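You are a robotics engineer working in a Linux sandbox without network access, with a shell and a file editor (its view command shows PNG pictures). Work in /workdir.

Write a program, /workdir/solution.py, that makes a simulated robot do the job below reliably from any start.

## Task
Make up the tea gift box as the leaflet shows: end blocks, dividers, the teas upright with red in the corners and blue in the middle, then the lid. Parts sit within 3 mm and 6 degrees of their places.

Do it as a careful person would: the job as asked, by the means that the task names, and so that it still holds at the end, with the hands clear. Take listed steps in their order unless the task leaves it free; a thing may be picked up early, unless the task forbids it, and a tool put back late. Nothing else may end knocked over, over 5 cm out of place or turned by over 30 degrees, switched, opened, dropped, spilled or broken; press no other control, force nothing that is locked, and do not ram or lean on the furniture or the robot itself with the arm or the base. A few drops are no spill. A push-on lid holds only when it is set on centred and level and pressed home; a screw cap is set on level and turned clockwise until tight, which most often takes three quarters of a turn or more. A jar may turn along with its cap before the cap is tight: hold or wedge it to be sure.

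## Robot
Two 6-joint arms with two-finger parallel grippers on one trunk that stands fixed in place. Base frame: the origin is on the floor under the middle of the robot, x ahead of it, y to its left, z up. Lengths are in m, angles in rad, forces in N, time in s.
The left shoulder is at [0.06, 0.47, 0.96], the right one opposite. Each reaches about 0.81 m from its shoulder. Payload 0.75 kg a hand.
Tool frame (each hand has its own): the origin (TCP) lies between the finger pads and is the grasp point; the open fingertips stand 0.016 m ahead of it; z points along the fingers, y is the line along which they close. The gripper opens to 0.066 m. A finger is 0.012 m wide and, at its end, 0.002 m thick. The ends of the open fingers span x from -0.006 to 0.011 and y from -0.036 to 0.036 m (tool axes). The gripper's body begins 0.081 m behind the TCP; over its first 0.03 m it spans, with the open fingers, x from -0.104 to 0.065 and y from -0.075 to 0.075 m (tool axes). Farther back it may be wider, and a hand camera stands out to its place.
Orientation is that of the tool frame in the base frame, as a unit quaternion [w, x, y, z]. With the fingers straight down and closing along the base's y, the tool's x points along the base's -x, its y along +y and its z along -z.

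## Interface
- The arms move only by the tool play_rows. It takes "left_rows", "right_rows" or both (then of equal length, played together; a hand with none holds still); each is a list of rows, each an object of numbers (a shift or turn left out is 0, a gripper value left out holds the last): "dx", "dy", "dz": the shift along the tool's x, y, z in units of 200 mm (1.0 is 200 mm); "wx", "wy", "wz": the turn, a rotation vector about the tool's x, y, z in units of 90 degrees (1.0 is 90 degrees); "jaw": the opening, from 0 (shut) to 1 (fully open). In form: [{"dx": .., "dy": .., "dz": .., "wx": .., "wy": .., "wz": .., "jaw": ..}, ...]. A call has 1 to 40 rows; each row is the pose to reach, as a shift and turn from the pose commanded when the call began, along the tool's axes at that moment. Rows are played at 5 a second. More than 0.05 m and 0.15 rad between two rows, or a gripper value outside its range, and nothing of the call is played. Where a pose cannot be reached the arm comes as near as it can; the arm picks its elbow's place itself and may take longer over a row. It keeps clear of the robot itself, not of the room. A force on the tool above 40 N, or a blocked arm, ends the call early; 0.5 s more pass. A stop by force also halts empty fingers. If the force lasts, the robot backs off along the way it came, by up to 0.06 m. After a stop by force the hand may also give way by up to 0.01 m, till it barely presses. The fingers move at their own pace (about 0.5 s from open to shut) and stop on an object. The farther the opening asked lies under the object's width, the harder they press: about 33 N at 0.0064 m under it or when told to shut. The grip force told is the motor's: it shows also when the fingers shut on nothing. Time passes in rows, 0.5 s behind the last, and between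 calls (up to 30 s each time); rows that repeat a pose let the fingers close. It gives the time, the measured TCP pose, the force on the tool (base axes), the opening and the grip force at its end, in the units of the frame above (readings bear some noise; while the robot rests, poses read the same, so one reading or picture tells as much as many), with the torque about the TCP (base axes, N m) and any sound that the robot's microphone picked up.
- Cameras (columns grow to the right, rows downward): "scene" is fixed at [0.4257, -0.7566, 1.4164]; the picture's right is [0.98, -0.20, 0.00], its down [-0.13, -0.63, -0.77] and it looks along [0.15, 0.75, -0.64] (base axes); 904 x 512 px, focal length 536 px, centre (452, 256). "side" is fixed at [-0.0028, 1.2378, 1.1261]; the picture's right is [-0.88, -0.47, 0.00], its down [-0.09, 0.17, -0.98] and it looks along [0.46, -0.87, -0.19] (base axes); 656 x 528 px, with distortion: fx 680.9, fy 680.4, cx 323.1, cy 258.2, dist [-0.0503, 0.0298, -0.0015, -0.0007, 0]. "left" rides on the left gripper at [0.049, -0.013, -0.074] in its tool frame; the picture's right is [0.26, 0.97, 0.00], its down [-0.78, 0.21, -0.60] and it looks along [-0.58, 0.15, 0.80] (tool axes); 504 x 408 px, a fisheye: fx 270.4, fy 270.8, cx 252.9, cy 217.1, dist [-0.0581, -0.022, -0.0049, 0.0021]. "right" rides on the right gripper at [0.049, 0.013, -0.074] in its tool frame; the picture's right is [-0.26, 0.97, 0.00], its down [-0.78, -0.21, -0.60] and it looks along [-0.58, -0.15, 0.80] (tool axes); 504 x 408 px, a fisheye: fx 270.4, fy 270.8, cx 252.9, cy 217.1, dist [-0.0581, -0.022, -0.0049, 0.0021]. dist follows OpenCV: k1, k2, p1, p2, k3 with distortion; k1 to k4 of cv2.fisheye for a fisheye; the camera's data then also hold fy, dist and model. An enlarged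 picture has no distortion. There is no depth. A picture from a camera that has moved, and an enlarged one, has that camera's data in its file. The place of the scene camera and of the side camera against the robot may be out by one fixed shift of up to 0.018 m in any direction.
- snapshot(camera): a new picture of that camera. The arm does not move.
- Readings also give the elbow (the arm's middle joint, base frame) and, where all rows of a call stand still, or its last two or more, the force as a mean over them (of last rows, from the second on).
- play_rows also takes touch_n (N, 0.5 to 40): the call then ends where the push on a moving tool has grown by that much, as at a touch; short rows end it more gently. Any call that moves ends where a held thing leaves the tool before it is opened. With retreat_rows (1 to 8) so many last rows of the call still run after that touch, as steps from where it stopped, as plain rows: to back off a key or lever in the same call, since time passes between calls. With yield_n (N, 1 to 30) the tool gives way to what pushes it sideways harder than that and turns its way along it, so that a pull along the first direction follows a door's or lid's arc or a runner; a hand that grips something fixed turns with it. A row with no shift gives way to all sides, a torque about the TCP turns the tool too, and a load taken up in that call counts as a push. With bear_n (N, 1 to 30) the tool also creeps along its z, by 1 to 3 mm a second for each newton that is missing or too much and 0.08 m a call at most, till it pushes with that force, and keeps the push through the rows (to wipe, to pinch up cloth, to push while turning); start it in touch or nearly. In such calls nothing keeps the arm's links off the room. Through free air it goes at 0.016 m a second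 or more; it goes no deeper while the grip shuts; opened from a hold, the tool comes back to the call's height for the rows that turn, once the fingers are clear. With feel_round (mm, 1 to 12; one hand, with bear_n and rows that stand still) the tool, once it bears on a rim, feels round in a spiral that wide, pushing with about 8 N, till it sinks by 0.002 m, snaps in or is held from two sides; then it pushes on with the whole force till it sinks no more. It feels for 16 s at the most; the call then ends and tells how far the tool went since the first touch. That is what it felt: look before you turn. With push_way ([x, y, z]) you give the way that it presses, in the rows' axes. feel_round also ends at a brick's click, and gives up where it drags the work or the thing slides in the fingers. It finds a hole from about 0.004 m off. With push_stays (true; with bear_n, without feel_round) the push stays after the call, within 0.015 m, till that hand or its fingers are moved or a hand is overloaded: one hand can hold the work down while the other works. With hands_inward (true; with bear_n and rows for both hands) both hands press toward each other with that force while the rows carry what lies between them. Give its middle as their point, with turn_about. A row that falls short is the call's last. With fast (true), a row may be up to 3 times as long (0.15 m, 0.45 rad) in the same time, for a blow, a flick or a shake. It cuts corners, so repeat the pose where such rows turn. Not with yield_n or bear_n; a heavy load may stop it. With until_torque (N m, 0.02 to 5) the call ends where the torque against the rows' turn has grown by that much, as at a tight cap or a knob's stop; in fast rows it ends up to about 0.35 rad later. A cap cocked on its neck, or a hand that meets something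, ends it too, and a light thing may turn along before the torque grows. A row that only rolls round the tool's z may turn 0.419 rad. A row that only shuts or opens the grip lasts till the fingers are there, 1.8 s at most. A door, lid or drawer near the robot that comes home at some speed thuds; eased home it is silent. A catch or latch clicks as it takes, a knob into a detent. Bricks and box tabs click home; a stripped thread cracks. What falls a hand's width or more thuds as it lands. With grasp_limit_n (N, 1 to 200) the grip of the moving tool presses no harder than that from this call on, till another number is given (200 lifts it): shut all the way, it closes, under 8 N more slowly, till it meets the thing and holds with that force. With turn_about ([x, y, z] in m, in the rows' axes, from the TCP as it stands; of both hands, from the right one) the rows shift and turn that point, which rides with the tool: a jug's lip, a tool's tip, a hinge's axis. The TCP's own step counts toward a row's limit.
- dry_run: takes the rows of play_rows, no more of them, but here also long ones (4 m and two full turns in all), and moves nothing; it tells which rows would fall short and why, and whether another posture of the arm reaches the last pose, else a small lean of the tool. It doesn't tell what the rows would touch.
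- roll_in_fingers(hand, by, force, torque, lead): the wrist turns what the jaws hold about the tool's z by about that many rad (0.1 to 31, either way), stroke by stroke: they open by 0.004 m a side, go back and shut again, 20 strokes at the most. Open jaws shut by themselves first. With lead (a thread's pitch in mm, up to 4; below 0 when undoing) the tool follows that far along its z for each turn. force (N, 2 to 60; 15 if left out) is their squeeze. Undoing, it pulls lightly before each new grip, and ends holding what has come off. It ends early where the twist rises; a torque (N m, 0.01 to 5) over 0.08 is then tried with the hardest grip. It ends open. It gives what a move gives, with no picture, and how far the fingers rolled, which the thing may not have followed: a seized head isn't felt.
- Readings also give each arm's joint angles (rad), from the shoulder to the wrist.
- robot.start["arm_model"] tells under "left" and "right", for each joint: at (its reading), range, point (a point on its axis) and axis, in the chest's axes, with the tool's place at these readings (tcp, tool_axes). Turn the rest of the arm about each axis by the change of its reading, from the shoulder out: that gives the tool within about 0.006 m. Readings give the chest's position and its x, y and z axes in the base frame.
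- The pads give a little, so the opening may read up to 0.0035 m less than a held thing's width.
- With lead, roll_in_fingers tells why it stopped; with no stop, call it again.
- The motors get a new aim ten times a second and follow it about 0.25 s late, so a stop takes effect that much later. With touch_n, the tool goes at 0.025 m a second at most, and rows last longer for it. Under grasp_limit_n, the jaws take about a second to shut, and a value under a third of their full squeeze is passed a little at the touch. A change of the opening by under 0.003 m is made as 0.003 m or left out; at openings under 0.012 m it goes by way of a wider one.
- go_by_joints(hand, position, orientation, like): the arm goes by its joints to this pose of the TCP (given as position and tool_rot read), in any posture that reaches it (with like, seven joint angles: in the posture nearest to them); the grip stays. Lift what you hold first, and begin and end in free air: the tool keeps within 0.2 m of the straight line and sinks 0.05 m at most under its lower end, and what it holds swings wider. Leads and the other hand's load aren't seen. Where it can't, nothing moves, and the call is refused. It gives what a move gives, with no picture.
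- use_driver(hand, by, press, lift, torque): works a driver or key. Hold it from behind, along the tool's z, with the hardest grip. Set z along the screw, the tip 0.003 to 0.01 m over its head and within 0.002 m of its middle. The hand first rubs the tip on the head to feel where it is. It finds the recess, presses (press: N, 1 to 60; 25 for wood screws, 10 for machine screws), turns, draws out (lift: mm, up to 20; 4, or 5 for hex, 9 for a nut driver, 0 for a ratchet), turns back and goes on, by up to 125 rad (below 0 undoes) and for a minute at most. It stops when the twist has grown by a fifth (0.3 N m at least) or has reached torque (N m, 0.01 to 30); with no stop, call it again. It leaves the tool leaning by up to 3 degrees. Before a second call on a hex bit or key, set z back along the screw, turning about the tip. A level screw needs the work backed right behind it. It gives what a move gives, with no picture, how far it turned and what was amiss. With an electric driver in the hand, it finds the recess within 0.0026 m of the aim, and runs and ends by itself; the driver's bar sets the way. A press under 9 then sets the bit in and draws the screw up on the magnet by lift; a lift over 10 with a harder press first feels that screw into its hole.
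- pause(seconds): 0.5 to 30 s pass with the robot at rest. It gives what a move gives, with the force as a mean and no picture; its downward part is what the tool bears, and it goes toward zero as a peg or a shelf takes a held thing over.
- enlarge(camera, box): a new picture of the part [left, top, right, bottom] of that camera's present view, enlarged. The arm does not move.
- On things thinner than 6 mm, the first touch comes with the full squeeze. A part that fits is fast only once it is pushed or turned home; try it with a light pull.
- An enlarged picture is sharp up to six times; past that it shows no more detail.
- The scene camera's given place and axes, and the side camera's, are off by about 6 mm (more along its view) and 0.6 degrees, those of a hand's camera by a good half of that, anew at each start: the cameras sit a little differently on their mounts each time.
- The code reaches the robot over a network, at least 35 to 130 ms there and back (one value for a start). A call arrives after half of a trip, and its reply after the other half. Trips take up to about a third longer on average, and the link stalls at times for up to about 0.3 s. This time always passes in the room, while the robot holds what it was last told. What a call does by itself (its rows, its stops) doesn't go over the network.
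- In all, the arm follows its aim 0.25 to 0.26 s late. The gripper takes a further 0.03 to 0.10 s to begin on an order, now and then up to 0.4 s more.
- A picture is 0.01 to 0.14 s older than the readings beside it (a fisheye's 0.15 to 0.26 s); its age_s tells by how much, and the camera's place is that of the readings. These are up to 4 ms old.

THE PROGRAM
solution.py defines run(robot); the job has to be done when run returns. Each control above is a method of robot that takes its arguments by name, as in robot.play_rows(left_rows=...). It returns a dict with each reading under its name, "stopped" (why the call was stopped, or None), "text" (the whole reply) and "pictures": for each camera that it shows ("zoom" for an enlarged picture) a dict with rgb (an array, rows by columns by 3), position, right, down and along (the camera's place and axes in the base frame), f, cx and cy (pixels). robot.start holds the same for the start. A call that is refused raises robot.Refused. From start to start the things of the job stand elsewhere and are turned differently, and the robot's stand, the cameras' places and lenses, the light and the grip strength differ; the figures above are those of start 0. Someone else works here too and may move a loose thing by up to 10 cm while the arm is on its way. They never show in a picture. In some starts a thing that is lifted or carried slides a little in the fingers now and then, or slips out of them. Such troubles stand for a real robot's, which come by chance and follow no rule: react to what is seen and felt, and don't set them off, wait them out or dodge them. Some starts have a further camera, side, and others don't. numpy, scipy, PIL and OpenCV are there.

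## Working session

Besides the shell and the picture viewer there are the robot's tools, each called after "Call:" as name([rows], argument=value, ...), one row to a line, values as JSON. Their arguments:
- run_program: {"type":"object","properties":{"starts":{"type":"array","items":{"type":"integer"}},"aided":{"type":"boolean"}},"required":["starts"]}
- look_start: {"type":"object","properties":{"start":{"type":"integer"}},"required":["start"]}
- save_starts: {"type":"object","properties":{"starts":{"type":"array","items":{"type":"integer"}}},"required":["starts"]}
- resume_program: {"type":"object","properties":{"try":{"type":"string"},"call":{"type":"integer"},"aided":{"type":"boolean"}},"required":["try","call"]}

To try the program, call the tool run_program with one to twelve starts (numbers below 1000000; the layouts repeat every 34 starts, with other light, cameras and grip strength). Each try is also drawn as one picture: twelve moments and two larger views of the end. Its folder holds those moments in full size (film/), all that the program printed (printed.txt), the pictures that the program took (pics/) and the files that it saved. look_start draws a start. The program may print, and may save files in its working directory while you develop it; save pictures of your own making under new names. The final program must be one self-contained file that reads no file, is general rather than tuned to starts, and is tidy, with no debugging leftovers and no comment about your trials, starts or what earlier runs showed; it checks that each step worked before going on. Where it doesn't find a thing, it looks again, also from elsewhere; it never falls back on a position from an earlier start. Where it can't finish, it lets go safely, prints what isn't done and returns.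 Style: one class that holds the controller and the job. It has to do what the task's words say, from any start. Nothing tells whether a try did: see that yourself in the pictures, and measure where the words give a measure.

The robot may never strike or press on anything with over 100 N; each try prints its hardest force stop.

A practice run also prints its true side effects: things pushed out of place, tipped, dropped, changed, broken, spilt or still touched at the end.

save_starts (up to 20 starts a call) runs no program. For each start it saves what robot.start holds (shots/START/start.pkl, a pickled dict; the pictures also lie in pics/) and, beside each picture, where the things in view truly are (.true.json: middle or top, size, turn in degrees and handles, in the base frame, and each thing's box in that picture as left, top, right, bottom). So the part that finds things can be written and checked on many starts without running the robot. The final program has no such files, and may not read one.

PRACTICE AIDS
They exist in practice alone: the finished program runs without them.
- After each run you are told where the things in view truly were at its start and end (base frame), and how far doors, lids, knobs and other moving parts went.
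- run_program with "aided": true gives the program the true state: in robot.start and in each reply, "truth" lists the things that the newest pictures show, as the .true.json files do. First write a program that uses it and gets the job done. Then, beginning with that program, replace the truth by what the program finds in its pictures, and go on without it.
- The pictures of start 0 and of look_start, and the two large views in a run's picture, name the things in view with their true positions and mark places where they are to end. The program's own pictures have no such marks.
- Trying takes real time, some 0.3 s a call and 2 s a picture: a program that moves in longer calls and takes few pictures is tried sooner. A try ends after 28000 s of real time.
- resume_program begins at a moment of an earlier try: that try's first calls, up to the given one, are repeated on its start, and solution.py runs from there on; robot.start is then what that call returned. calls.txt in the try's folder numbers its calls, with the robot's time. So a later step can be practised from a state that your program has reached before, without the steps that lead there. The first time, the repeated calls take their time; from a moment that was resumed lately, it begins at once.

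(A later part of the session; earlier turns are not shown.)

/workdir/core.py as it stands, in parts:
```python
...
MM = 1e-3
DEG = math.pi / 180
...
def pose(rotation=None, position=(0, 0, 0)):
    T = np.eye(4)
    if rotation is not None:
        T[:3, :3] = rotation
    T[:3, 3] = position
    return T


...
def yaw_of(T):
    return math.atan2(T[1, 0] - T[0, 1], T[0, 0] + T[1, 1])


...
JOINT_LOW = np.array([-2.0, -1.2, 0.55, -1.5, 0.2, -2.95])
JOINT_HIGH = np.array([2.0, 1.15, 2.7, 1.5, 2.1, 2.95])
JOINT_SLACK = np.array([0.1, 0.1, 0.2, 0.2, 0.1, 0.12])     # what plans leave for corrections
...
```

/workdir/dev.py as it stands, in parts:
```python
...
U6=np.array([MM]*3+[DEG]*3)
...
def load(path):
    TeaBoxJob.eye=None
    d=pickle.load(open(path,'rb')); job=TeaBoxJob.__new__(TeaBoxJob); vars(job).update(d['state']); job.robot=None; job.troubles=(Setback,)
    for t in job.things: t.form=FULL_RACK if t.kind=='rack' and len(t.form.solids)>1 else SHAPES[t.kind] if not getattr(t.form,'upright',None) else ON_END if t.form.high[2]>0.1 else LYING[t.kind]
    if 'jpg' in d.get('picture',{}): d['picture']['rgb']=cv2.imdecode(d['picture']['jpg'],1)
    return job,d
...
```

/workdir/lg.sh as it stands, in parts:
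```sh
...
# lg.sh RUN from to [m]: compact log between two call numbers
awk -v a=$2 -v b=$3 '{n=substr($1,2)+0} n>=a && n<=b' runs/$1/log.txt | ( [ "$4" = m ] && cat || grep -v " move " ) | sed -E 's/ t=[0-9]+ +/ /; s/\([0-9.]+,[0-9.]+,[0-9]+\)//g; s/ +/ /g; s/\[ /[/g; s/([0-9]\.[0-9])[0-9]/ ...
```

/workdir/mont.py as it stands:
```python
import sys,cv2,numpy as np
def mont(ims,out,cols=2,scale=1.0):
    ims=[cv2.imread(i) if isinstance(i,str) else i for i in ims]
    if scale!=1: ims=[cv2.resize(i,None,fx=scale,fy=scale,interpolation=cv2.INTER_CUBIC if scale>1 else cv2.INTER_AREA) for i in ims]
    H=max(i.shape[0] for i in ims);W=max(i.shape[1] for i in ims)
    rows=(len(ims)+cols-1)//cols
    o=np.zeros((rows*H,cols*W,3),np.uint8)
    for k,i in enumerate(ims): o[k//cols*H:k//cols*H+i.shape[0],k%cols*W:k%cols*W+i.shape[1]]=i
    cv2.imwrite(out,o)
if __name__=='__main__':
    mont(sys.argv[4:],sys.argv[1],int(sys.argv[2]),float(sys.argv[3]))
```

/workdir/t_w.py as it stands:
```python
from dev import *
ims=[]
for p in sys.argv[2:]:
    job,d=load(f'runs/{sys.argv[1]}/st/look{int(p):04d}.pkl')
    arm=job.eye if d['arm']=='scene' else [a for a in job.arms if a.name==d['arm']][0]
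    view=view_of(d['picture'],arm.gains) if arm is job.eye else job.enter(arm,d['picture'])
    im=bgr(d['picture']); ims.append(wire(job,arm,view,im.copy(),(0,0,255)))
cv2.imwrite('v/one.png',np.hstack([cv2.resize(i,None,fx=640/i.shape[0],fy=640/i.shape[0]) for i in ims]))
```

View /workdir/v/one.png

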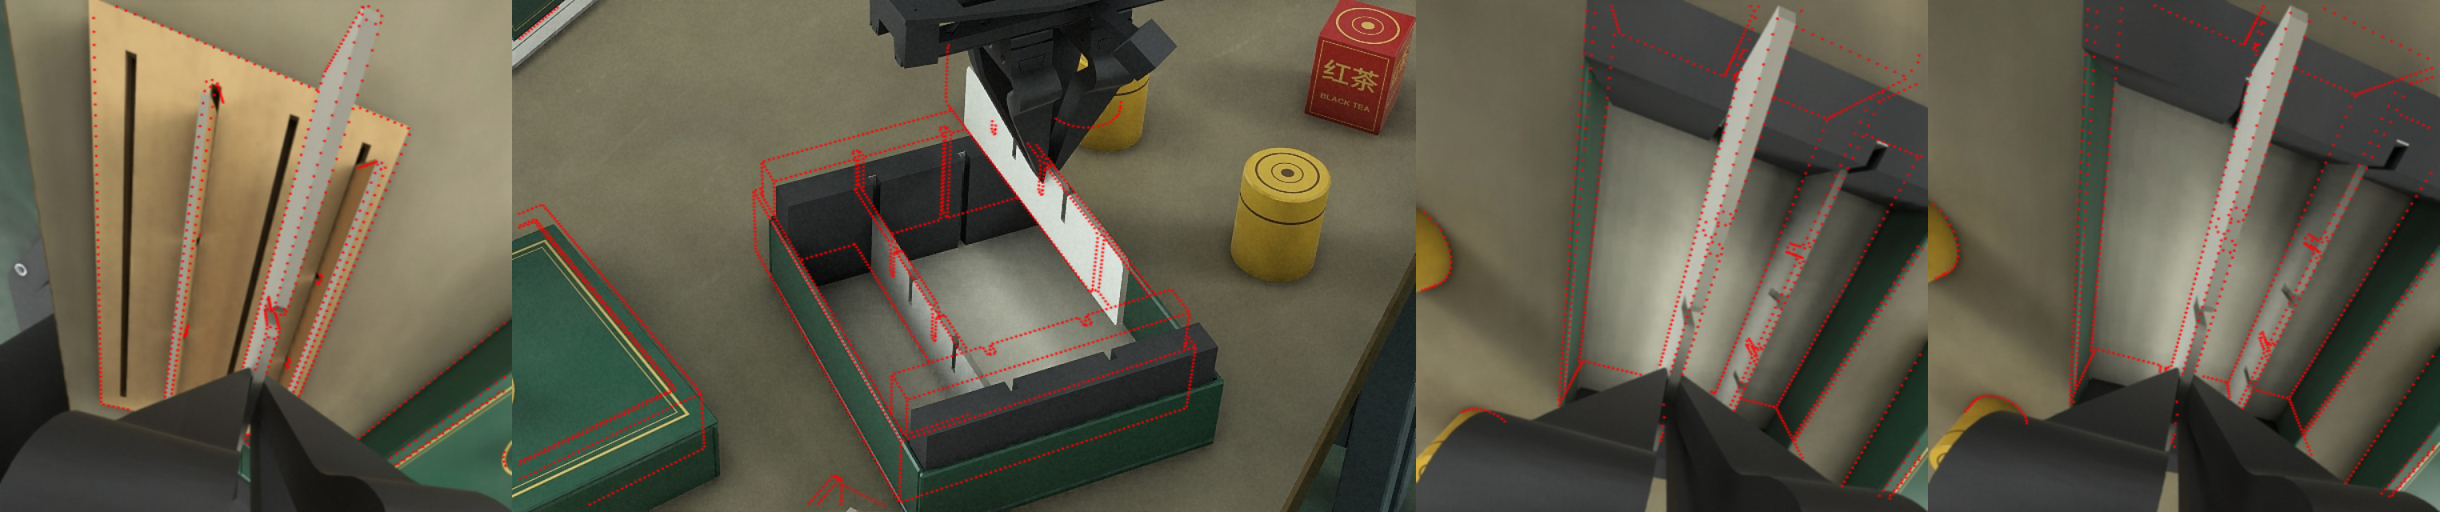

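```bash
cd /workdir; awk '{n=substr($1,2)+0} n>=304 && n<=322' runs/047_start169/log.txt | sed -E 's/ t=[0-9]+ +/ /; s/ +/ /g; s/\[ /[/g' | cut -c1-200; cat > t_x.py <<'E'
from dev import *
run=sys.argv[1]
for f in sorted(glob.glob(f'runs/{run}/st/look*.pkl')):
    n=int(f[-8:-4])
    if int(sys.argv[2])<=n<=int(sys.argv[3]):
        job,d=load(f)
        e=job.eye.hand
        print(n,d['arm'],'box',job.box.pose[:2,3]/MM,f'{yaw_of(job.box.pose)/DEG:.1f}',np.sqrt(np.diag(job.cov)[job.box.at])[:2]/MM,'eye',e.pose[:3,3]/MM,e.pose[:3,2]*1e3,np.sqrt(np.diag(job.cov)[e.at])/U6)
E
python t_x.py 047_start169 190 341; python t_w.py 047_start169 303 307 311 321; python - <<'E'
import cv2
i=cv2.imread('/workdir/v/one.png'); cv2.imwrite('/workdir/v/one.png', cv2.resize(i,None,fx=.6,fy=.6,interpolation=cv2.INTER_AREA))
E
```

```text
#304 eye E: box(0.80,0.9,8)** blo!NO(0.46,0.7,8)* blo!NO(0.23,0.8,9)* lon(0.60,1.0,5)* 
#304 look l box(0.93,1.0,7) blo(0.91,1.0,8) blo(0.91,1.0,11) lon(0.89,1.0,7) 
#304 VIEW blo [-7.9 0.9 1.5 0.8 0.1 -0.2] | blo [7.3 -0.7 0.6 -0.4 0.1 -0. ] | lon [-0.4 1.1 0.4 -0.1 -0. 0. ]
#304 DONE long [-0.42 1.07 0.45 -0.08 -0.04 0.03]
#304 STEP 3
#304 SNUG 1
#305 move l 20 L0.2 miss [1.29 3.4 -2.92] F [-15.6, 17.0, 0.7] 
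#308 eye E: box(0.74,0.9,6)** 
#308 look l box(0.96,1.0,6)* blo(0.98,1.0,5)* lon(0.96,1.0,5) 
#309 move l 2 L0.7 miss [0.05 0.6 -2.9 ] F [1.9, -2.1, 3.8] 
#312 eye E: box(0.73,0.8,10)** 
#312 look l box(0.94,1.0,5) blo(0.98,1.0,5) lon(0.74,1.0,2) 
#313 move l 1 L0.6 miss [-0.55 1.71 -1.81] F [-2.2, 2.5, 4.7] 
#314 move l 1 L0.35 miss [0.64 0.48 0.99] F [4.1, -3.9, -7.5] 
#315 move l 1 L0.6 miss [0.3 -0.69 0.57] F [0.0, -0.7, 3.2] 
#316 jaws l 0 -> 18.6 8.3
#317 jaws l 34 -> 33.4 0.0
#318 move l 3 L0.35 miss [0.23 -0.13 1.26] F [4.0, -3.5, -7.0] 
#319 move l 8 L0.2 miss [0.84 -0.17 1.36] F [11.0, -10.9, -2.0] 
#322 eye E: box(0.80,1.0,9)** blo!NO(0.28,0.6,8)* blo!NO(0.23,0.7,8)* lon(0.62,1.0,6)* 
#322 look l box(0.84,1.0,8) blo(0.97,1.0,10)* blo(0.96,1.0,10) lon(0.96,1.0,7) 
#322 VIEW blo [-1.2 0.6 1.4 0.2 0.3 -0.1] | blo [0.6 -0.6 0.6 -0. 0. 0.1] | lon [0.4 1.4 0.5 0.2 -0.2 0.2]
#322 MOVE long left place 3 cost 0.1 tilt 0 [0.36 0.33]
190 scene box [504.19  73.66] -28.8 [1.37 1.44] eye [ 117.4   715.26 1386.08] [ 385.67 -685.32 -617.74] [ 7.71  8.33 13.29  0.5   0.48  0.84]
191 right box [504.19  73.66] -28.8 [1.37 1.44] eye [ 117.4   715.26 1386.08] [ 385.67 -685.32 -617.74] [ 7.71  8.33 13.29  0.5   0.48  0.84]
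195 scene box [504.09  73.55] -28.8 [1.37 1.43] eye [ 117.39  715.29 1386.07] [ 385.68 -685.31 -617.74] [ 7.77  8.39 13.44  0.5   0.49  0.86]
196 left box [503.96  73.25] -28.9 [1.37 1.43] eye [  99.91  742.42 1418.9 ] [ 398.71 -675.91 -619.82] [5.6  6.12 3.77 0.33 0.31 0.26]
199 scene box [503.75  72.98] -28.9 [1.37 1.42] eye [  99.91  742.3  1418.89] [ 398.48 -676.14 -619.72] [5.67 6.18 4.26 0.33 0.32 0.3 ]
200 left box [503.75  72.98] -28.9 [1.37 1.42] eye [  99.91  742.3  1418.89] [ 398.48 -676.14 -619.72] [5.67 6.18 4.26 0.33 0.32 0.3 ]
207 scene box [390.01 120.06] -39.3 [6. 6.] eye [ 100.04  742.26 1418.77] [ 398.44 -676.18 -619.7 ] [5.75 6.26 4.71 0.33 0.32 0.33]
208 left box [385.4 117.7] -38.5 [2.48 2.18] eye [  99.8   742.74 1426.52] [ 397.4  -673.11 -623.69] [4.91 4.48 3.13 0.22 0.26 0.25]
211 left box [391.53 120.75] -38.6 [1.35 1.37] eye [ 107.17  745.9  1427.06] [ 396.02 -673.3  -624.36] [4.33 4.28 2.66 0.22 0.25 0.22]
214 left box [391.48 120.86] -38.6 [1.34 1.37] eye [ 109.27  745.56 1428.56] [ 393.85 -673.04 -626.02] [4.27 4.2  2.66 0.22 0.24 0.22]
219 left box [391.45 120.84] -38.6 [1.34 1.37] eye [ 109.76  745.47 1428.86] [ 393.26 -672.98 -626.46] [4.26 4.19 2.66 0.22 0.24 0.22]
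222 scene box [391.45 120.9 ] -38.6 [1.34 1.37] eye [ 110.02  745.37 1429.13] [ 393.  -672.9 -626.7] [4.37 4.3  3.32 0.22 0.24 0.27]
223 left box [391.42 120.92] -38.7 [1.34 1.37] eye [ 111.64  745.86 1427.65] [ 392.13 -673.89 -626.19] [4.06 4.08 3.04 0.21 0.22 0.25]
226 scene box [391.59 121.  ] -38.6 [1.33 1.36] eye [ 111.77  745.98 1427.08] [ 392.06 -674.48 -625.59] [4.11 4.14 3.58 0.21 0.23 0.29]
227 left box [391.62 121.03] -38.6 [1.33 1.36] eye [ 111.78  746.17 1424.99] [ 393.93 -674.89 -623.98] [3.99 4.03 3.28 0.2  0.22 0.26]
232 scene box [391.37 121.27] -38.6 [1.52 1.54] eye [ 110.87  746.62 1425.33] [ 394.8  -674.83 -623.49] [4.03 4.11 3.78 0.21 0.22 0.29]
233 left box [392.36 121.91] -39.2 [1.46 1.41] eye [ 110.35  747.08 1426.7 ] [ 394.8  -674.86 -623.46] [3.75 3.67 2.42 0.17 0.2  0.22]
236 scene box [391.78 120.78] -39.0 [1.36 1.35] eye [ 111.78  746.43 1426.67] [ 393.11 -675.29 -624.05] [3.83 3.76 3.1  0.17 0.2  0.26]
237 left box [401.2  113.67] -39.1 [1.43 1.39] eye [ 113.84  744.27 1427.04] [ 393.8  -674.94 -624.01] [3.69 3.61 2.43 0.16 0.19 0.22]
242 scene box [401.02 113.  ] -39.0 [1.59 1.55] eye [ 113.85  743.79 1426.41] [ 393.78 -675.2  -623.73] [3.8  3.73 3.12 0.17 0.2  0.26]
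243 left box [401.03 113.01] -39.0 [1.59 1.55] eye [ 115.17  743.53 1425.31] [ 393.72 -675.09 -623.89] [3.73 3.68 3.03 0.17 0.2  0.25]
246 scene box [400.98 113.53] -38.9 [1.55 1.36] eye [ 115.99  742.94 1425.37] [ 393.54 -675.27 -623.81] [3.84 3.78 3.59 0.17 0.2  0.29]
247 left box [401.02 113.51] -38.9 [1.55 1.36] eye [ 117.14  741.91 1425.89] [ 393.89 -675.34 -623.51] [3.75 3.69 3.35 0.17 0.2  0.26]
250 scene box [401.12 113.58] -39.0 [1.72 1.55] eye [ 117.03  741.71 1425.97] [ 393.57 -675.37 -623.68] [3.87 3.81 3.84 0.18 0.2  0.29]
251 left box [401.13 113.58] -39.0 [1.72 1.55] eye [ 118.    741.2  1425.27] [ 394.3  -675.16 -623.45] [3.8  3.75 3.64 0.17 0.2  0.27]
254 scene box [400.96 113.94] -39.0 [1.61 1.36] eye [ 118.59  740.72 1425.25] [ 394.36 -675.29 -623.26] [3.91 3.85 4.05 0.18 0.21 0.3 ]
255 left box [401.34 113.49] -39.4 [1.45 1.36] eye [ 117.25  739.75 1425.79] [ 395.99 -674.74 -622.83] [3.69 3.56 2.39 0.16 0.19 0.21]
258 scene box [401.21 113.67] -39.4 [1.59 1.55] eye [ 117.17  739.78 1425.78] [ 395.98 -674.65 -622.93] [3.8  3.68 3.1  0.16 0.2  0.26]
259 left box [401.46 113.67] -40.0 [1.51 1.41] eye [ 116.87  740.43 1427.2 ] [ 394.75 -674.56 -623.81] [3.69 3.52 2.42 0.15 0.2  0.22]
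262 scene box [401.99 113.23] -39.9 [1.41 1.36] eye [ 117.72  739.53 1427.17] [ 394.53 -674.34 -624.19] [3.8  3.64 3.11 0.16 0.2  0.26]
263 left box [402.18 113.13] -39.9 [1.4  1.36] eye [ 118.04  739.6  1426.5 ] [ 394.48 -674.85 -623.67] [3.67 3.49 2.37 0.15 0.19 0.21]
266 scene box [402.25 112.89] -39.9 [1.58 1.55] eye [ 118.54  739.43 1426.25] [ 394.21 -675.04 -623.64] [3.79 3.62 3.09 0.16 0.2  0.25]
267 left box [403.12 112.86] -39.3 [1.51 1.41] eye [ 118.23  740.25 1427.06] [ 393.86 -674.65 -624.28] [3.69 3.49 2.43 0.15 0.2  0.22]
270 scene box [403.6  111.02] -39.2 [1.41 1.36] eye [ 119.04  738.87 1426.24] [ 393.86 -675.13 -623.76] [3.81 3.62 3.11 0.16 0.2  0.26]
271 left box [403.74 111.08] -39.2 [1.41 1.36] eye [ 118.87  739.36 1426.07] [ 393.65 -675.36 -623.64] [3.7  3.48 2.38 0.15 0.2  0.21]
276 scene box [403.78 111.1 ] -39.2 [1.59 1.55] eye [ 118.93  739.44 1426.19] [ 393.6  -675.38 -623.65] [3.8  3.62 3.1  0.16 0.2  0.25]
277 left box [404.98 111.66] -38.0 [1.51 1.44] eye [ 117.7   741.29 1426.39] [ 392.78 -675.67 -623.85] [3.7  3.5  2.46 0.15 0.2  0.21]
280 scene box [404.46 111.48] -37.9 [1.43 1.36] eye [ 117.47  740.94 1425.49] [ 393.   -675.75 -623.63] [3.8  3.63 3.14 0.16 0.2  0.26]
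281 left box [404.47 111.48] -38.0 [1.42 1.36] eye [ 117.85  741.47 1425.58] [ 392.36 -676.25 -623.49] [3.68 3.5  2.71 0.15 0.19 0.22]
284 scene box [405.21 111.61] -37.8 [1.58 1.54] eye [ 118.31  741.93 1423.89] [ 392.98 -677.02 -622.26] [3.78 3.62 3.3  0.16 0.2  0.26]
285 left box [406.49 112.37] -37.5 [1.5  1.42] eye [ 118.74  741.21 1424.07] [ 392.79 -677.19 -622.19] [3.69 3.5  2.99 0.15 0.19 0.23]
288 scene box [406.45 112.  ] -37.4 [1.41 1.36] eye [ 118.99  739.51 1421.1 ] [ 393.57 -677.5  -621.37] [3.81 3.63 3.48 0.16 0.2  0.27]
289 left box [406.42 112.04] -37.5 [1.4  1.35] eye [ 118.31  740.15 1422.85] [ 394.7  -677.61 -620.53] [3.69 3.5  2.89 0.15 0.19 0.23]
292 scene box [405.83 112.5 ] -37.5 [1.39 1.35] eye [ 117.56  739.89 1421.83] [ 394.98 -677.59 -620.37] [3.82 3.64 3.44 0.16 0.2  0.27]
293 left box [405.62 112.57] -37.5 [1.39 1.35] eye [ 116.01  741.58 1424.77] [ 395.43 -677.5  -620.18] [3.72 3.53 2.9  0.15 0.2  0.23]
296 scene box [405.49 112.69] -37.5 [1.39 1.35] eye [ 115.66  740.78 1424.16] [ 395.93 -677.01 -620.4 ] [3.85 3.67 3.49 0.16 0.2  0.27]
297 left box [405.64 112.75] -37.6 [1.38 1.35] eye [ 114.55  740.18 1424.8 ] [ 396.05 -676.08 -621.34] [3.74 3.55 2.8  0.15 0.2  0.23]
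303 scene box [405.76 112.53] -37.6 [1.38 1.35] eye [ 114.67  739.16 1423.54] [ 396.66 -676.09 -620.93] [3.86 3.68 3.41 0.16 0.2  0.27]
304 left box [405.76 112.53] -37.5 [1.38 1.35] eye [ 115.19  739.04 1425.14] [ 396.79 -676.05 -620.9 ] [3.69 3.53 2.4  0.15 0.2  0.22]
307 scene box [405.65 113.  ] -37.4 [1.37 1.35] eye [ 113.98  739.07 1425.  ] [ 397.96 -675.33 -620.94] [3.79 3.66 3.12 0.16 0.2  0.26]
308 left box [405.66 112.99] -37.6 [1.37 1.35] eye [ 113.09  738.42 1425.09] [ 399.26 -674.59 -620.9 ] [3.68 3.54 2.58 0.15 0.19 0.22]
311 scene box [400.16 117.84] -37.4 [1.54 1.59] eye [ 112.9   739.03 1424.16] [ 399.32 -675.16 -620.25] [3.81 3.67 3.26 0.16 0.2  0.26]
312 left box [400.31 117.71] -37.4 [1.5 1.5] eye [ 112.05  739.99 1425.46] [ 399.34 -674.79 -620.63] [3.71 3.56 2.64 0.15 0.19 0.22]
321 scene box [400.23 117.67] -37.4 [3.34 3.35] eye [ 112.04  740.03 1425.23] [ 399.33 -674.93 -620.49] [3.83 3.69 3.31 0.16 0.2  0.27]
322 left box [399.99 117.99] -37.6 [2.05 1.91] eye [ 111.44  740.38 1426.54] [ 399.64 -674.6  -620.64] [3.8  3.53 2.62 0.15 0.2  0.22]
325 left box [399.2  118.94] -37.5 [1.54 1.52] eye [ 110.32  740.87 1426.69] [ 400.06 -674.08 -620.94] [3.68 3.49 2.41 0.15 0.19 0.21]
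328 left box [399.33 118.98] -37.5 [1.53 1.52] eye [ 110.31  740.88 1426.73] [ 400.14 -674.08 -620.89] [3.67 3.49 2.41 0.15 0.19 0.21]
333 left box [399.32 118.99] -37.5 [1.53 1.52] eye [ 110.4   740.81 1426.82] [ 400.09 -674.08 -620.93] [3.67 3.49 2.41 0.15 0.19 0.21]
336 scene box [399.28 118.94] -37.5 [1.53 1.52] eye [ 110.3   740.74 1426.82] [ 400.16 -674.04 -620.92] [3.8  3.63 3.13 0.16 0.2  0.26]
337 left box [382.52 131.18] -37.3 [2.1  1.75] eye [ 113.69  737.04 1424.63] [ 399.44 -673.85 -621.59] [3.72 3.45 2.59 0.14 0.19 0.21]
340 scene box [381.66 132.38] -37.2 [1.49 1.49] eye [ 113.38  738.21 1424.86] [ 399.02 -673.81 -621.9 ] [3.77 3.5  3.07 0.14 0.2  0.25]
341 left box [381.63 132.54] -37.3 [1.47 1.47] eye [ 112.55  736.13 1421.52] [ 400.56 -673.38 -621.38] [3.62 3.33 2.31 0.13 0.19 0.2 ]
```

View /workdir/v/one.png

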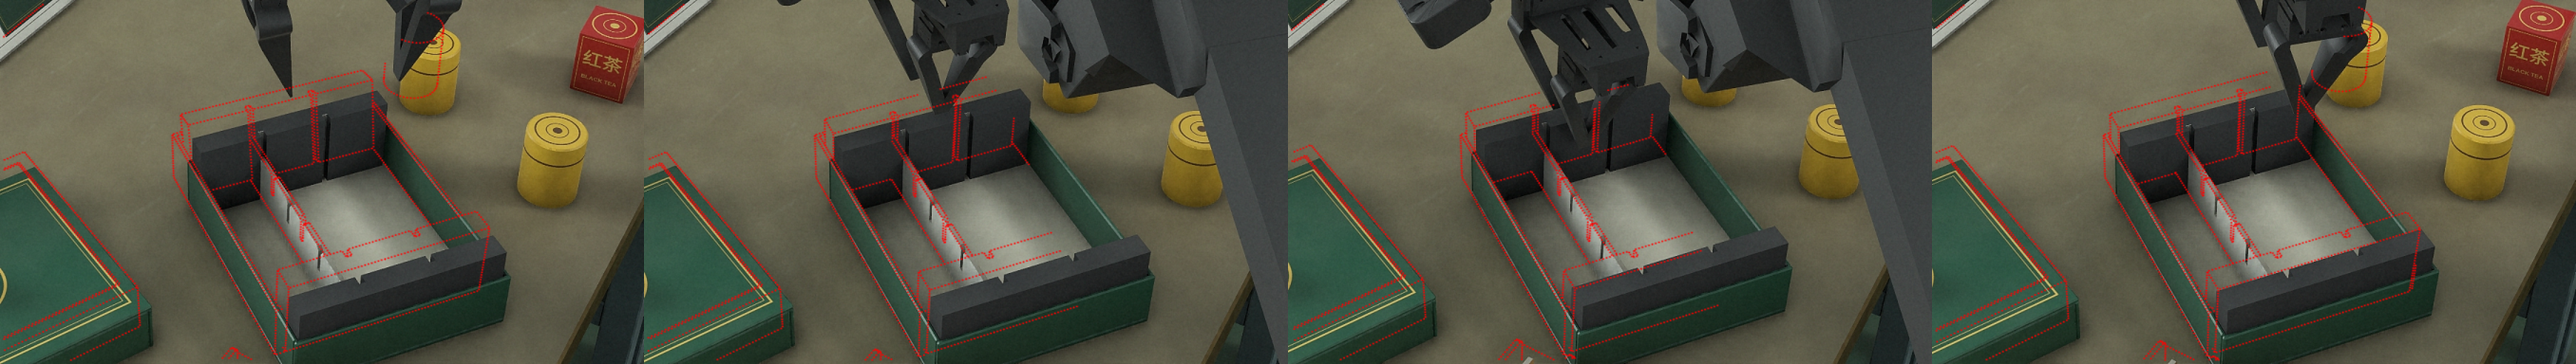

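```bash
cd /workdir; awk '{n=substr($1,2)+0} n<=227' runs/047_start169/log.txt | grep -E "eye|look s" | sed -E 's/ t=[0-9]+ +/ /; s/ +/ /g; s/\[ /[/g; s/\| in hand.*//' | cut -c1-200 | awk 'NR<8 || NR>20'; python t_x.py 047_start169 30 70 | grep scene; ls runs/047_start169/st | head -20 | tr '\n' ' '
for d in runs/047_start*; do echo $d $(grep -E "look s" $d/log.txt | sed -E 's/ t=[0-9]+ +look s//; s/\([0-9.]+,[0-9.]+,[0-9]+\)//g' | cut -c1-100); done
```

```text
#43 eye E: 
#43 look s rac?(1.00,1.0,1) lon(0.77,1.0,2) lon?(1.00,1.0,1) cro(0.92,1.0,3) 
#44 eye E: 
#44 look s 
#49 eye E: box!NO(0.28,0.6,13)** 
#53 eye E: box!NO(0.33,0.6,10)** 
#61 eye E: box!NO(0.38,0.7,17)** 
#176 eye E: 
#180 eye E: 
#184 eye E: 
#191 eye E: 
#196 eye E: box(0.75,0.9,4)** 
#200 eye E: box?(0.65,0.5,5)** 
#208 eye E: box(0.68,0.7,8)** 
#223 eye E: box?(0.68,0.7,12)** lon(0.61,1.0,6)** 
#227 eye E: box?(0.67,0.7,12)** blo!NO(0.15,0.2,6)* blo!NO(0.21,0.7,7)* lon(0.68,1.0,6)** 
43 scene box [539.51  56.73] 97.3 [3.36 3.4 ] eye [ 130.1  736.7 1396.3] [ 400.99 -683.76 -609.65] [12.04 12.04 15.13  0.6   0.6   0.62]
44 scene box [540.99  57.02] 97.3 [3.32 3.37] eye [ 116.97  715.68 1386.82] [ 385.39 -685.61 -617.59] [6.35 7.1  9.85 0.45 0.43 0.51]
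48 scene box [540.99  57.02] 97.3 [3.32 3.37] eye [ 116.97  715.68 1386.82] [ 385.39 -685.61 -617.59] [ 6.43  7.17 10.06  0.45  0.44  0.53]
52 scene box [541.42  56.45] 97.3 [3.28 3.34] eye [ 117.39  715.51 1386.92] [ 385.37 -685.68 -617.52] [ 6.5   7.24 10.25  0.45  0.44  0.56]
60 scene box [413.43 106.01] -179.9 [6. 6.] eye [ 117.48  715.48 1386.92] [ 385.37 -685.69 -617.51] [ 6.58  7.3  10.44  0.46  0.44  0.58]
end.pkl look0006.pkl look0009.pkl look0012.pkl look0015.pkl look0019.pkl look0022.pkl look0025.pkl look0028.pkl look0031.pkl look0035.pkl look0038.pkl look0042.pkl look0043.pkl look0044.pkl look0048.pkl look0049.pkl look0052.pkl look0053.pkl look0060.pkl runs/047_start167 #44 box rac blo lid lon lon blo cro cro #45 box rac blo lid lon lon blo cro cro
runs/047_start168 #43 box lid rac blo blo lon lon cro cro #44 box lid rac blo blo lon lon cro cro
runs/047_start169 #43 rac? lon lon? cro #44
runs/047_start170 #44 box lid rac lon lon cro cro blo yel #45 box lid rac lon lon cro cro blo yel
runs/047_start171 #43 box blo blo yel red yel red yel yel #44 box blo blo yel red yel yel
runs/047_start172 #43 box blo lid rac lon lon cro cro yel #44 box lid rac lon lon cro cro red red
runs/047_start173 #43 box lid rac lon lon cro cro blo blo #44 box lid rac lon lon cro cro blo blo
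runs/047_start174 #43 box lid rac blo blo lon lon cro cro #44 box lid rac blo blo lon lon cro cro
runs/047_start175 #44 box lid rac lon lon cro cro blo blo #45 box lid rac lon lon cro cro blo blo
runs/047_start176 #72 box blo blo lid blu yel red red red #73 box blo blo lid red red yel yel red
runs/047_start177 #43 box lid blo blo yel red yel red red #44 box lid blo blo yel red yel red red
runs/047_start178 #43 lid blo red yel yel red #44 lid blo red yel yel red
```

```bash
cd /workdir; cat > t_x.py <<'E'
import re,glob,numpy as np,collections
H=collections.Counter()
for f in sorted(glob.glob('runs/0[34]*/log.txt')):
    t=open(f).read()
    fits=re.findall(r'eye E: box(\?|!NO|)\(([\d.]+),([\d.]+),(\d+)\)(\**)',t)
    if len(fits)<30: continue
    s=np.array([float(x[1]) for x in fits]); ok=np.array([x[0]=='' for x in fits])
    low=(ok&(s<0.8)).sum()
    if np.median(s)<0.9 or low>2: print(f[5:-8],len(fits),f'median {np.median(s):.2f} ok {ok.mean():.2f} accepted<0.8: {low}', re.sub(r'\([^)]*\)','',' / '.join(re.findall(r'look s (.*)',t)))[:80])
    if '169' in f: continue
    for x in fits:
        if x[0]=='': H[(len(x[4]),min(int(float(x[1])*20),19)/20)]+=1
    H['runs']+=1
print(H.pop('runs'))
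for k in range(3): print(k,[(b,H[(a,b)]) for a,b in sorted(H) if a==k])
E
python t_x.py; python t_w.py 047_start169 43 44; python - <<'E'
import cv2
i=cv2.imread('/workdir/v/one.png'); cv2.imwrite('/workdir/v/one.png', cv2.resize(i,None,fx=.8,fy=.8,interpolation=cv2.INTER_AREA))
E
```

```text
041_start136 136 median 0.93 ok 1.00 accepted<0.8: 3 box blo lid rac blo yel yel lon lon  / box blo lid rac blo lon lon cro cro 
045_start166 158 median 0.89 ok 0.99 accepted<0.8: 5 box blo red blo red yel red red yel  / box blo lid? blo yel red red yel blu yel 
047_start169 128 median 0.91 ok 0.91 accepted<0.8: 18 rac? lon lon? cro  /  
96
0 [(0.8, 119), (0.85, 695), (0.9, 2687), (0.95, 8887)]
1 [(0.8, 1), (0.85, 9), (0.9, 7), (0.95, 4)]
2 [(0.55, 1), (0.7, 3), (0.75, 15), (0.8, 36), (0.85, 3), (0.9, 2)]
```

View /workdir/v/one.png

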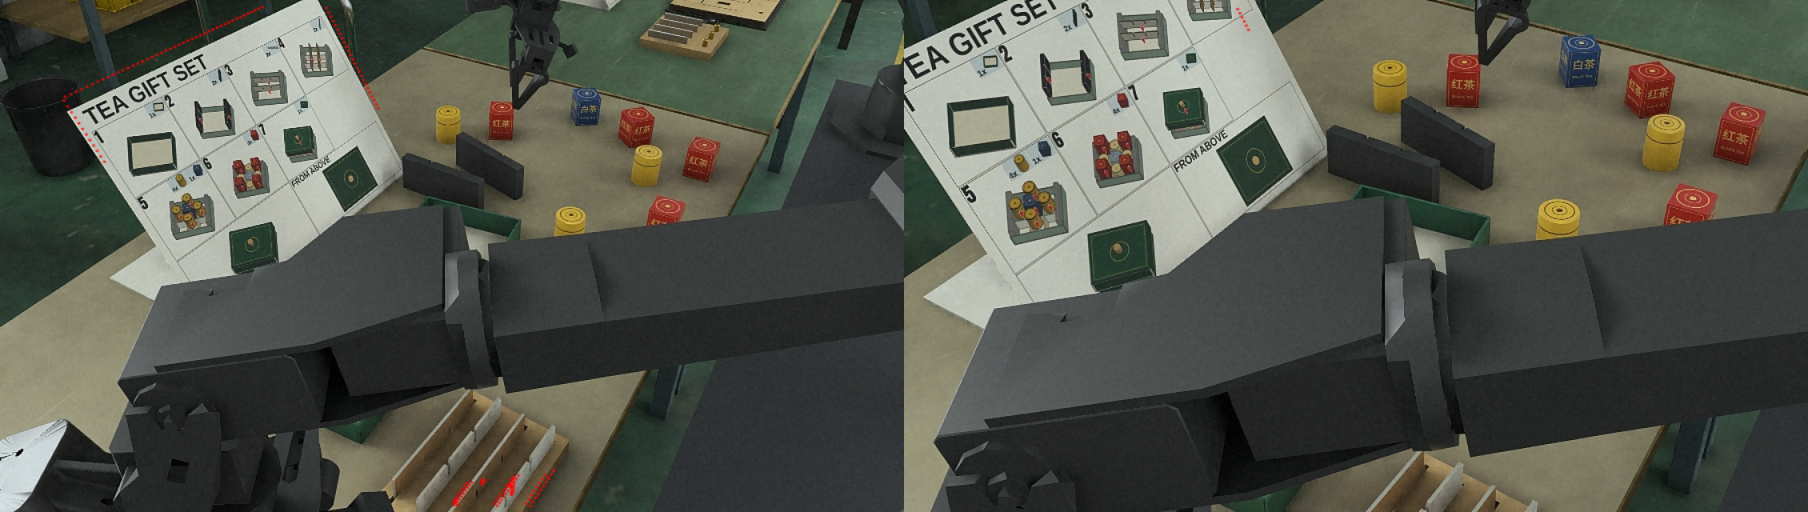

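```bash
cd /workdir; cat > t_x.py <<'E'
import re,glob,numpy as np,collections
H=collections.defaultdict(collections.Counter); first=[]; hidden=[]
for f in sorted(glob.glob('runs/0[34]*/log.txt')):
    if '169' in f: continue
    t=open(f).read()
    eyes=re.findall(r'eye E:([^|\n]*)',t)
    if len(eyes)<30: continue
    hidden.append((np.mean([not e.strip() for e in eyes]),f[5:-8]))
    for line in eyes:
        for k,s,c,sh,st in re.findall(r'(\w\w\w)\(([\d.]+),([\d.]+),(\d+)\)(\**)',line):
            H[(k,len(st))][min(int(float(s)*20),19)*5]+=1
    m=re.search(r'look s (.*)',t)
    if m: first.append(re.findall(r'(\w\w\w\??)\(([\d.]+),[\d.]+,(\d+)\)',m.group(1))[:1])
for k in sorted(H): print(k,sorted(H[k].items()))
print(sorted(x[0] for x in first if x)[:12], sorted(x[0] for x in first if x)[-8:], sum(not x for x in first))
print(sorted((int(x[0][2]),x[0][0]) for x in first if x)[:10])
print([(round(a,2),b) for a,b in sorted(hidden)[-14:]])
E
python t_x.py; grep -n "LINK\|GRIPPER" src/20_shapes.py
```

```text
('blo', 0) [(80, 20), (85, 152), (90, 744), (95, 5498)]
('blo', 1) [(65, 2), (70, 5), (75, 12), (80, 6), (85, 6), (90, 5), (95, 24)]
('blo', 2) [(70, 1), (80, 1), (90, 1), (95, 1)]
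('blu', 0) [(80, 9), (85, 42), (90, 163), (95, 941)]
('blu', 1) [(75, 2), (80, 1), (85, 1), (90, 2), (95, 4)]
('blu', 2) [(75, 1), (95, 2)]
('box', 0) [(80, 119), (85, 695), (90, 2688), (95, 8906)]
('box', 1) [(80, 1), (85, 9), (90, 7), (95, 4)]
('box', 2) [(55, 1), (70, 3), (75, 15), (80, 36), (85, 3), (90, 2)]
('cro', 0) [(70, 4), (75, 4), (80, 15), (85, 30), (90, 99), (95, 1710)]
('cro', 1) [(70, 1), (85, 1), (90, 1), (95, 6)]
('cro', 2) [(60, 1), (65, 1), (70, 1), (80, 1), (95, 1)]
('lid', 0) [(85, 23), (90, 101), (95, 209)]
('lid', 1) [(95, 2)]
('lid', 2) [(80, 1)]
('lon', 0) [(70, 39), (75, 97), (80, 226), (85, 539), (90, 955), (95, 2364)]
('lon', 1) [(65, 3), (70, 4), (75, 1), (85, 1), (90, 1), (95, 1)]
('lon', 2) [(65, 6)]
('red', 0) [(80, 8), (85, 22), (90, 220), (95, 3373)]
('red', 1) [(80, 2), (90, 3), (95, 8)]
('red', 2) [(85, 2), (90, 1)]
('yel', 0) [(80, 8), (85, 35), (90, 297), (95, 4642)]
('yel', 1) [(75, 1), (80, 4), (85, 1), (95, 6)]
('yel', 2) [(75, 1), (80, 3), (85, 1)]
[('blo', '0.96', '9'), ('blo', '0.97', '12'), ('blo', '0.97', '9'), ('blo', '0.98', '6'), ('blo', '0.99', '12'), ('blo', '0.99', '5'), ('blo', '0.99', '6'), ('blo', '0.99', '9'), ('box', '0.83', '8'), ('box', '0.92', '17'), ('box', '0.93', '18'), ('box', '0.93', '18')] [('box', '1.00', '8'), ('box', '1.00', '9'), ('box', '1.00', '9'), ('lid', '0.98', '3'), ('lid', '1.00', '19'), ('lid', '1.00', '22'), ('lon', '0.92', '4'), ('red', '1.00', '2')] 1
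[(1, 'box'), (1, 'box'), (2, 'box'), (2, 'red'), (3, 'box'), (3, 'box'), (3, 'box'), (3, 'box'), (3, 'box'), (3, 'box')]
[(np.float64(0.07), '032_start86'), (np.float64(0.14), '038_start131'), (np.float64(0.28), '042_start153'), (np.float64(0.28), '042_start157'), (np.float64(0.33), '035_start114'), (np.float64(0.37), '041_start139'), (np.float64(0.38), '035_start119'), (np.float64(0.44), '042_start147'), (np.float64(0.45), '041_start137'), (np.float64(0.47), '041_start135'), (np.float64(0.48), '047_start178'), (np.float64(0.56), '035_start111'), (np.float64(0.6), '033_start104'), (np.float64(0.72), '047_start176')]
163:GRIPPER = hiding_shape(((-24, 24), (-78, 78), (-78, -115)), ((-108, 72), (-32, 32), (-62, -125)),
165:LINK = hiding_shape(((-45, 45), (-45, 45), (-30, 330)))
```

```bash
cd /workdir; cat > t_x.py <<'E'
import re,glob,numpy as np,collections
n=0
for f in sorted(glob.glob('runs/0[34]*/log.txt')):
    L=[l for l in open(f) if re.search(r'look [lr] ',l)]
    if len(L)<60: continue
    n+=1
    bad=[(l.split()[0],re.findall(r'box\S*',l)) for l in L if 'blo!NO' in l]
    if len(bad)>=3: print(f[5:-8],len(bad),' '.join(b[0]+(b[1][0][3:9] if b[1] else '') for b in bad[:12]))
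print(n)
E
python t_x.py
```

```text
031_start90 15 #252(0.78, #252?(0.68 #252(0.95, #268(0.68, #268(0.92, #268(0.92, #281(0.76, #281(0.87, #297(0.71, #297(0.98, #314(0.80, #314
047_start169 49 #237(0.92, #243(0.91, #247(0.95, #255(0.95, #259(0.97, #263(0.98, #267(0.98, #271(0.98, #341(0.82, #351(0.88, #392(0.69, #407(0.83,
98
```

```bash
cd /workdir; cp -r src old/src_047; cat ed.py; sed -n 1,80p src/10_geom.py
```

```text
def sub(path,a,b,cnt=1):
    path='/workdir/'+path; s=open(path).read(); assert s.count(a)>=1,(path,a); open(path,'w').write(s.replace(a,b) if cnt==0 else s.replace(a,b,cnt))
def cut(path,a,b,new):
    path='/workdir/'+path; s=open(path).read(); i=s.index(a); j=len(s) if b is None else s.index(b,i+1); open(path,'w').write(s[:i]+new+s[j:])
import itertools
import math
from types import SimpleNamespace as Bag

import cv2
import numpy as np
from scipy.linalg import block_diag
from scipy.spatial import ConvexHull
from scipy.spatial.transform import Rotation

MM = 1e-3
DEG = math.pi / 180


# ---------------------------------------------------------------- poses (4 x 4 matrices)

def pose(rotation=None, position=(0, 0, 0)):
    T = np.eye(4)
    if rotation is not None:
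        T[:3, :3] = rotation
    T[:3, 3] = position
    return T


def shift(x=0.0, y=0.0, z=0.0):
    return pose(None, (x, y, z))


def inv(T):
    return pose(T[:3, :3].T, -T[:3, :3].T @ T[:3, 3])


def apply(T, points):
    return np.asarray(points) @ T[:3, :3].T + T[:3, 3]


def rot(vector):
    return cv2.Rodrigues(np.asarray(vector, float))[0]


def rot_y(angle):
    c, s = math.cos(angle), math.sin(angle)
    return np.array([[c, 0, s], [0, 1, 0], [-s, 0, c]])


def rot_z(angle):
    c, s = math.cos(angle), math.sin(angle)
    return np.array([[c, -s, 0], [s, c, 0], [0, 0, 1]])


def rotvec(rotation):
    return Rotation.from_matrix(rotation).as_rotvec()


def twist(v):
    """The pose that shifts by v[:3] and turns by the rotation vector v[3:]."""
    return pose(rot(v[3:]), v[:3])


def untwist(T):
    return np.r_[T[:3, 3], rotvec(T[:3, :3])]


def adjoint(T):
    """Takes a small twist in T's own frame to the frame in which T is given."""
    A = np.zeros((6, 6))
    A[:3, :3] = A[3:, 3:] = T[:3, :3]
    A[:3, 3:] = np.cross(T[:3, 3], T[:3, :3].T).T
    return A


def flat(x, y, yaw, z=0.0):
    return pose(rot_z(yaw), (x, y, z))


def yaw_of(T):
    return math.atan2(T[1, 0] - T[0, 1], T[0, 0] + T[1, 1])


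def wrap(angle, period=2 * math.pi):
```

```bash
cd /workdir; cat > t_x.py <<'E'
from dev import *
np.set_printoptions(precision=3)
for f in sorted(glob.glob('runs/0[34]*/log.pkl')):
    if 'start176' in f: continue
    try: d=pickle.load(open(f,'rb'))
    except Exception as e: continue
    for m in d['moves']:
        p=m['path']; b=(p<JOINT_LOW-JOINT_SLACK)|(p>JOINT_HIGH+JOINT_SLACK)
        if b.any(): print(f[5:-8],m['n'],len(p),'joints',np.flatnonzero(b.any(0)),p[b.any(1)][-1])
E
python t_x.py | tail -30
```

```text
032_start90 71 4 joints [1 2] [ 1.162  1.333  0.188 -0.513  1.289  1.202]
032_start90 89 4 joints [1 2] [ 1.161  1.331  0.191 -0.51   1.292  1.202]
033_start101 233 4 joints [1 2] [ 0.864  1.299  0.225  0.502  1.636 -1.621]
033_start101 250 4 joints [1 2] [ 0.866  1.3    0.224  0.501  1.637 -1.62 ]
033_start105 969 4 joints [2] [ 0.825  1.206  0.199  0.075  1.688 -0.716]
047_start167 776 1 joints [3] [ 1.044  0.802  1.562 -1.801  0.516  2.217]
047_start167 802 4 joints [3] [ 1.057  0.803  1.551 -1.758  0.557  2.19 ]
```

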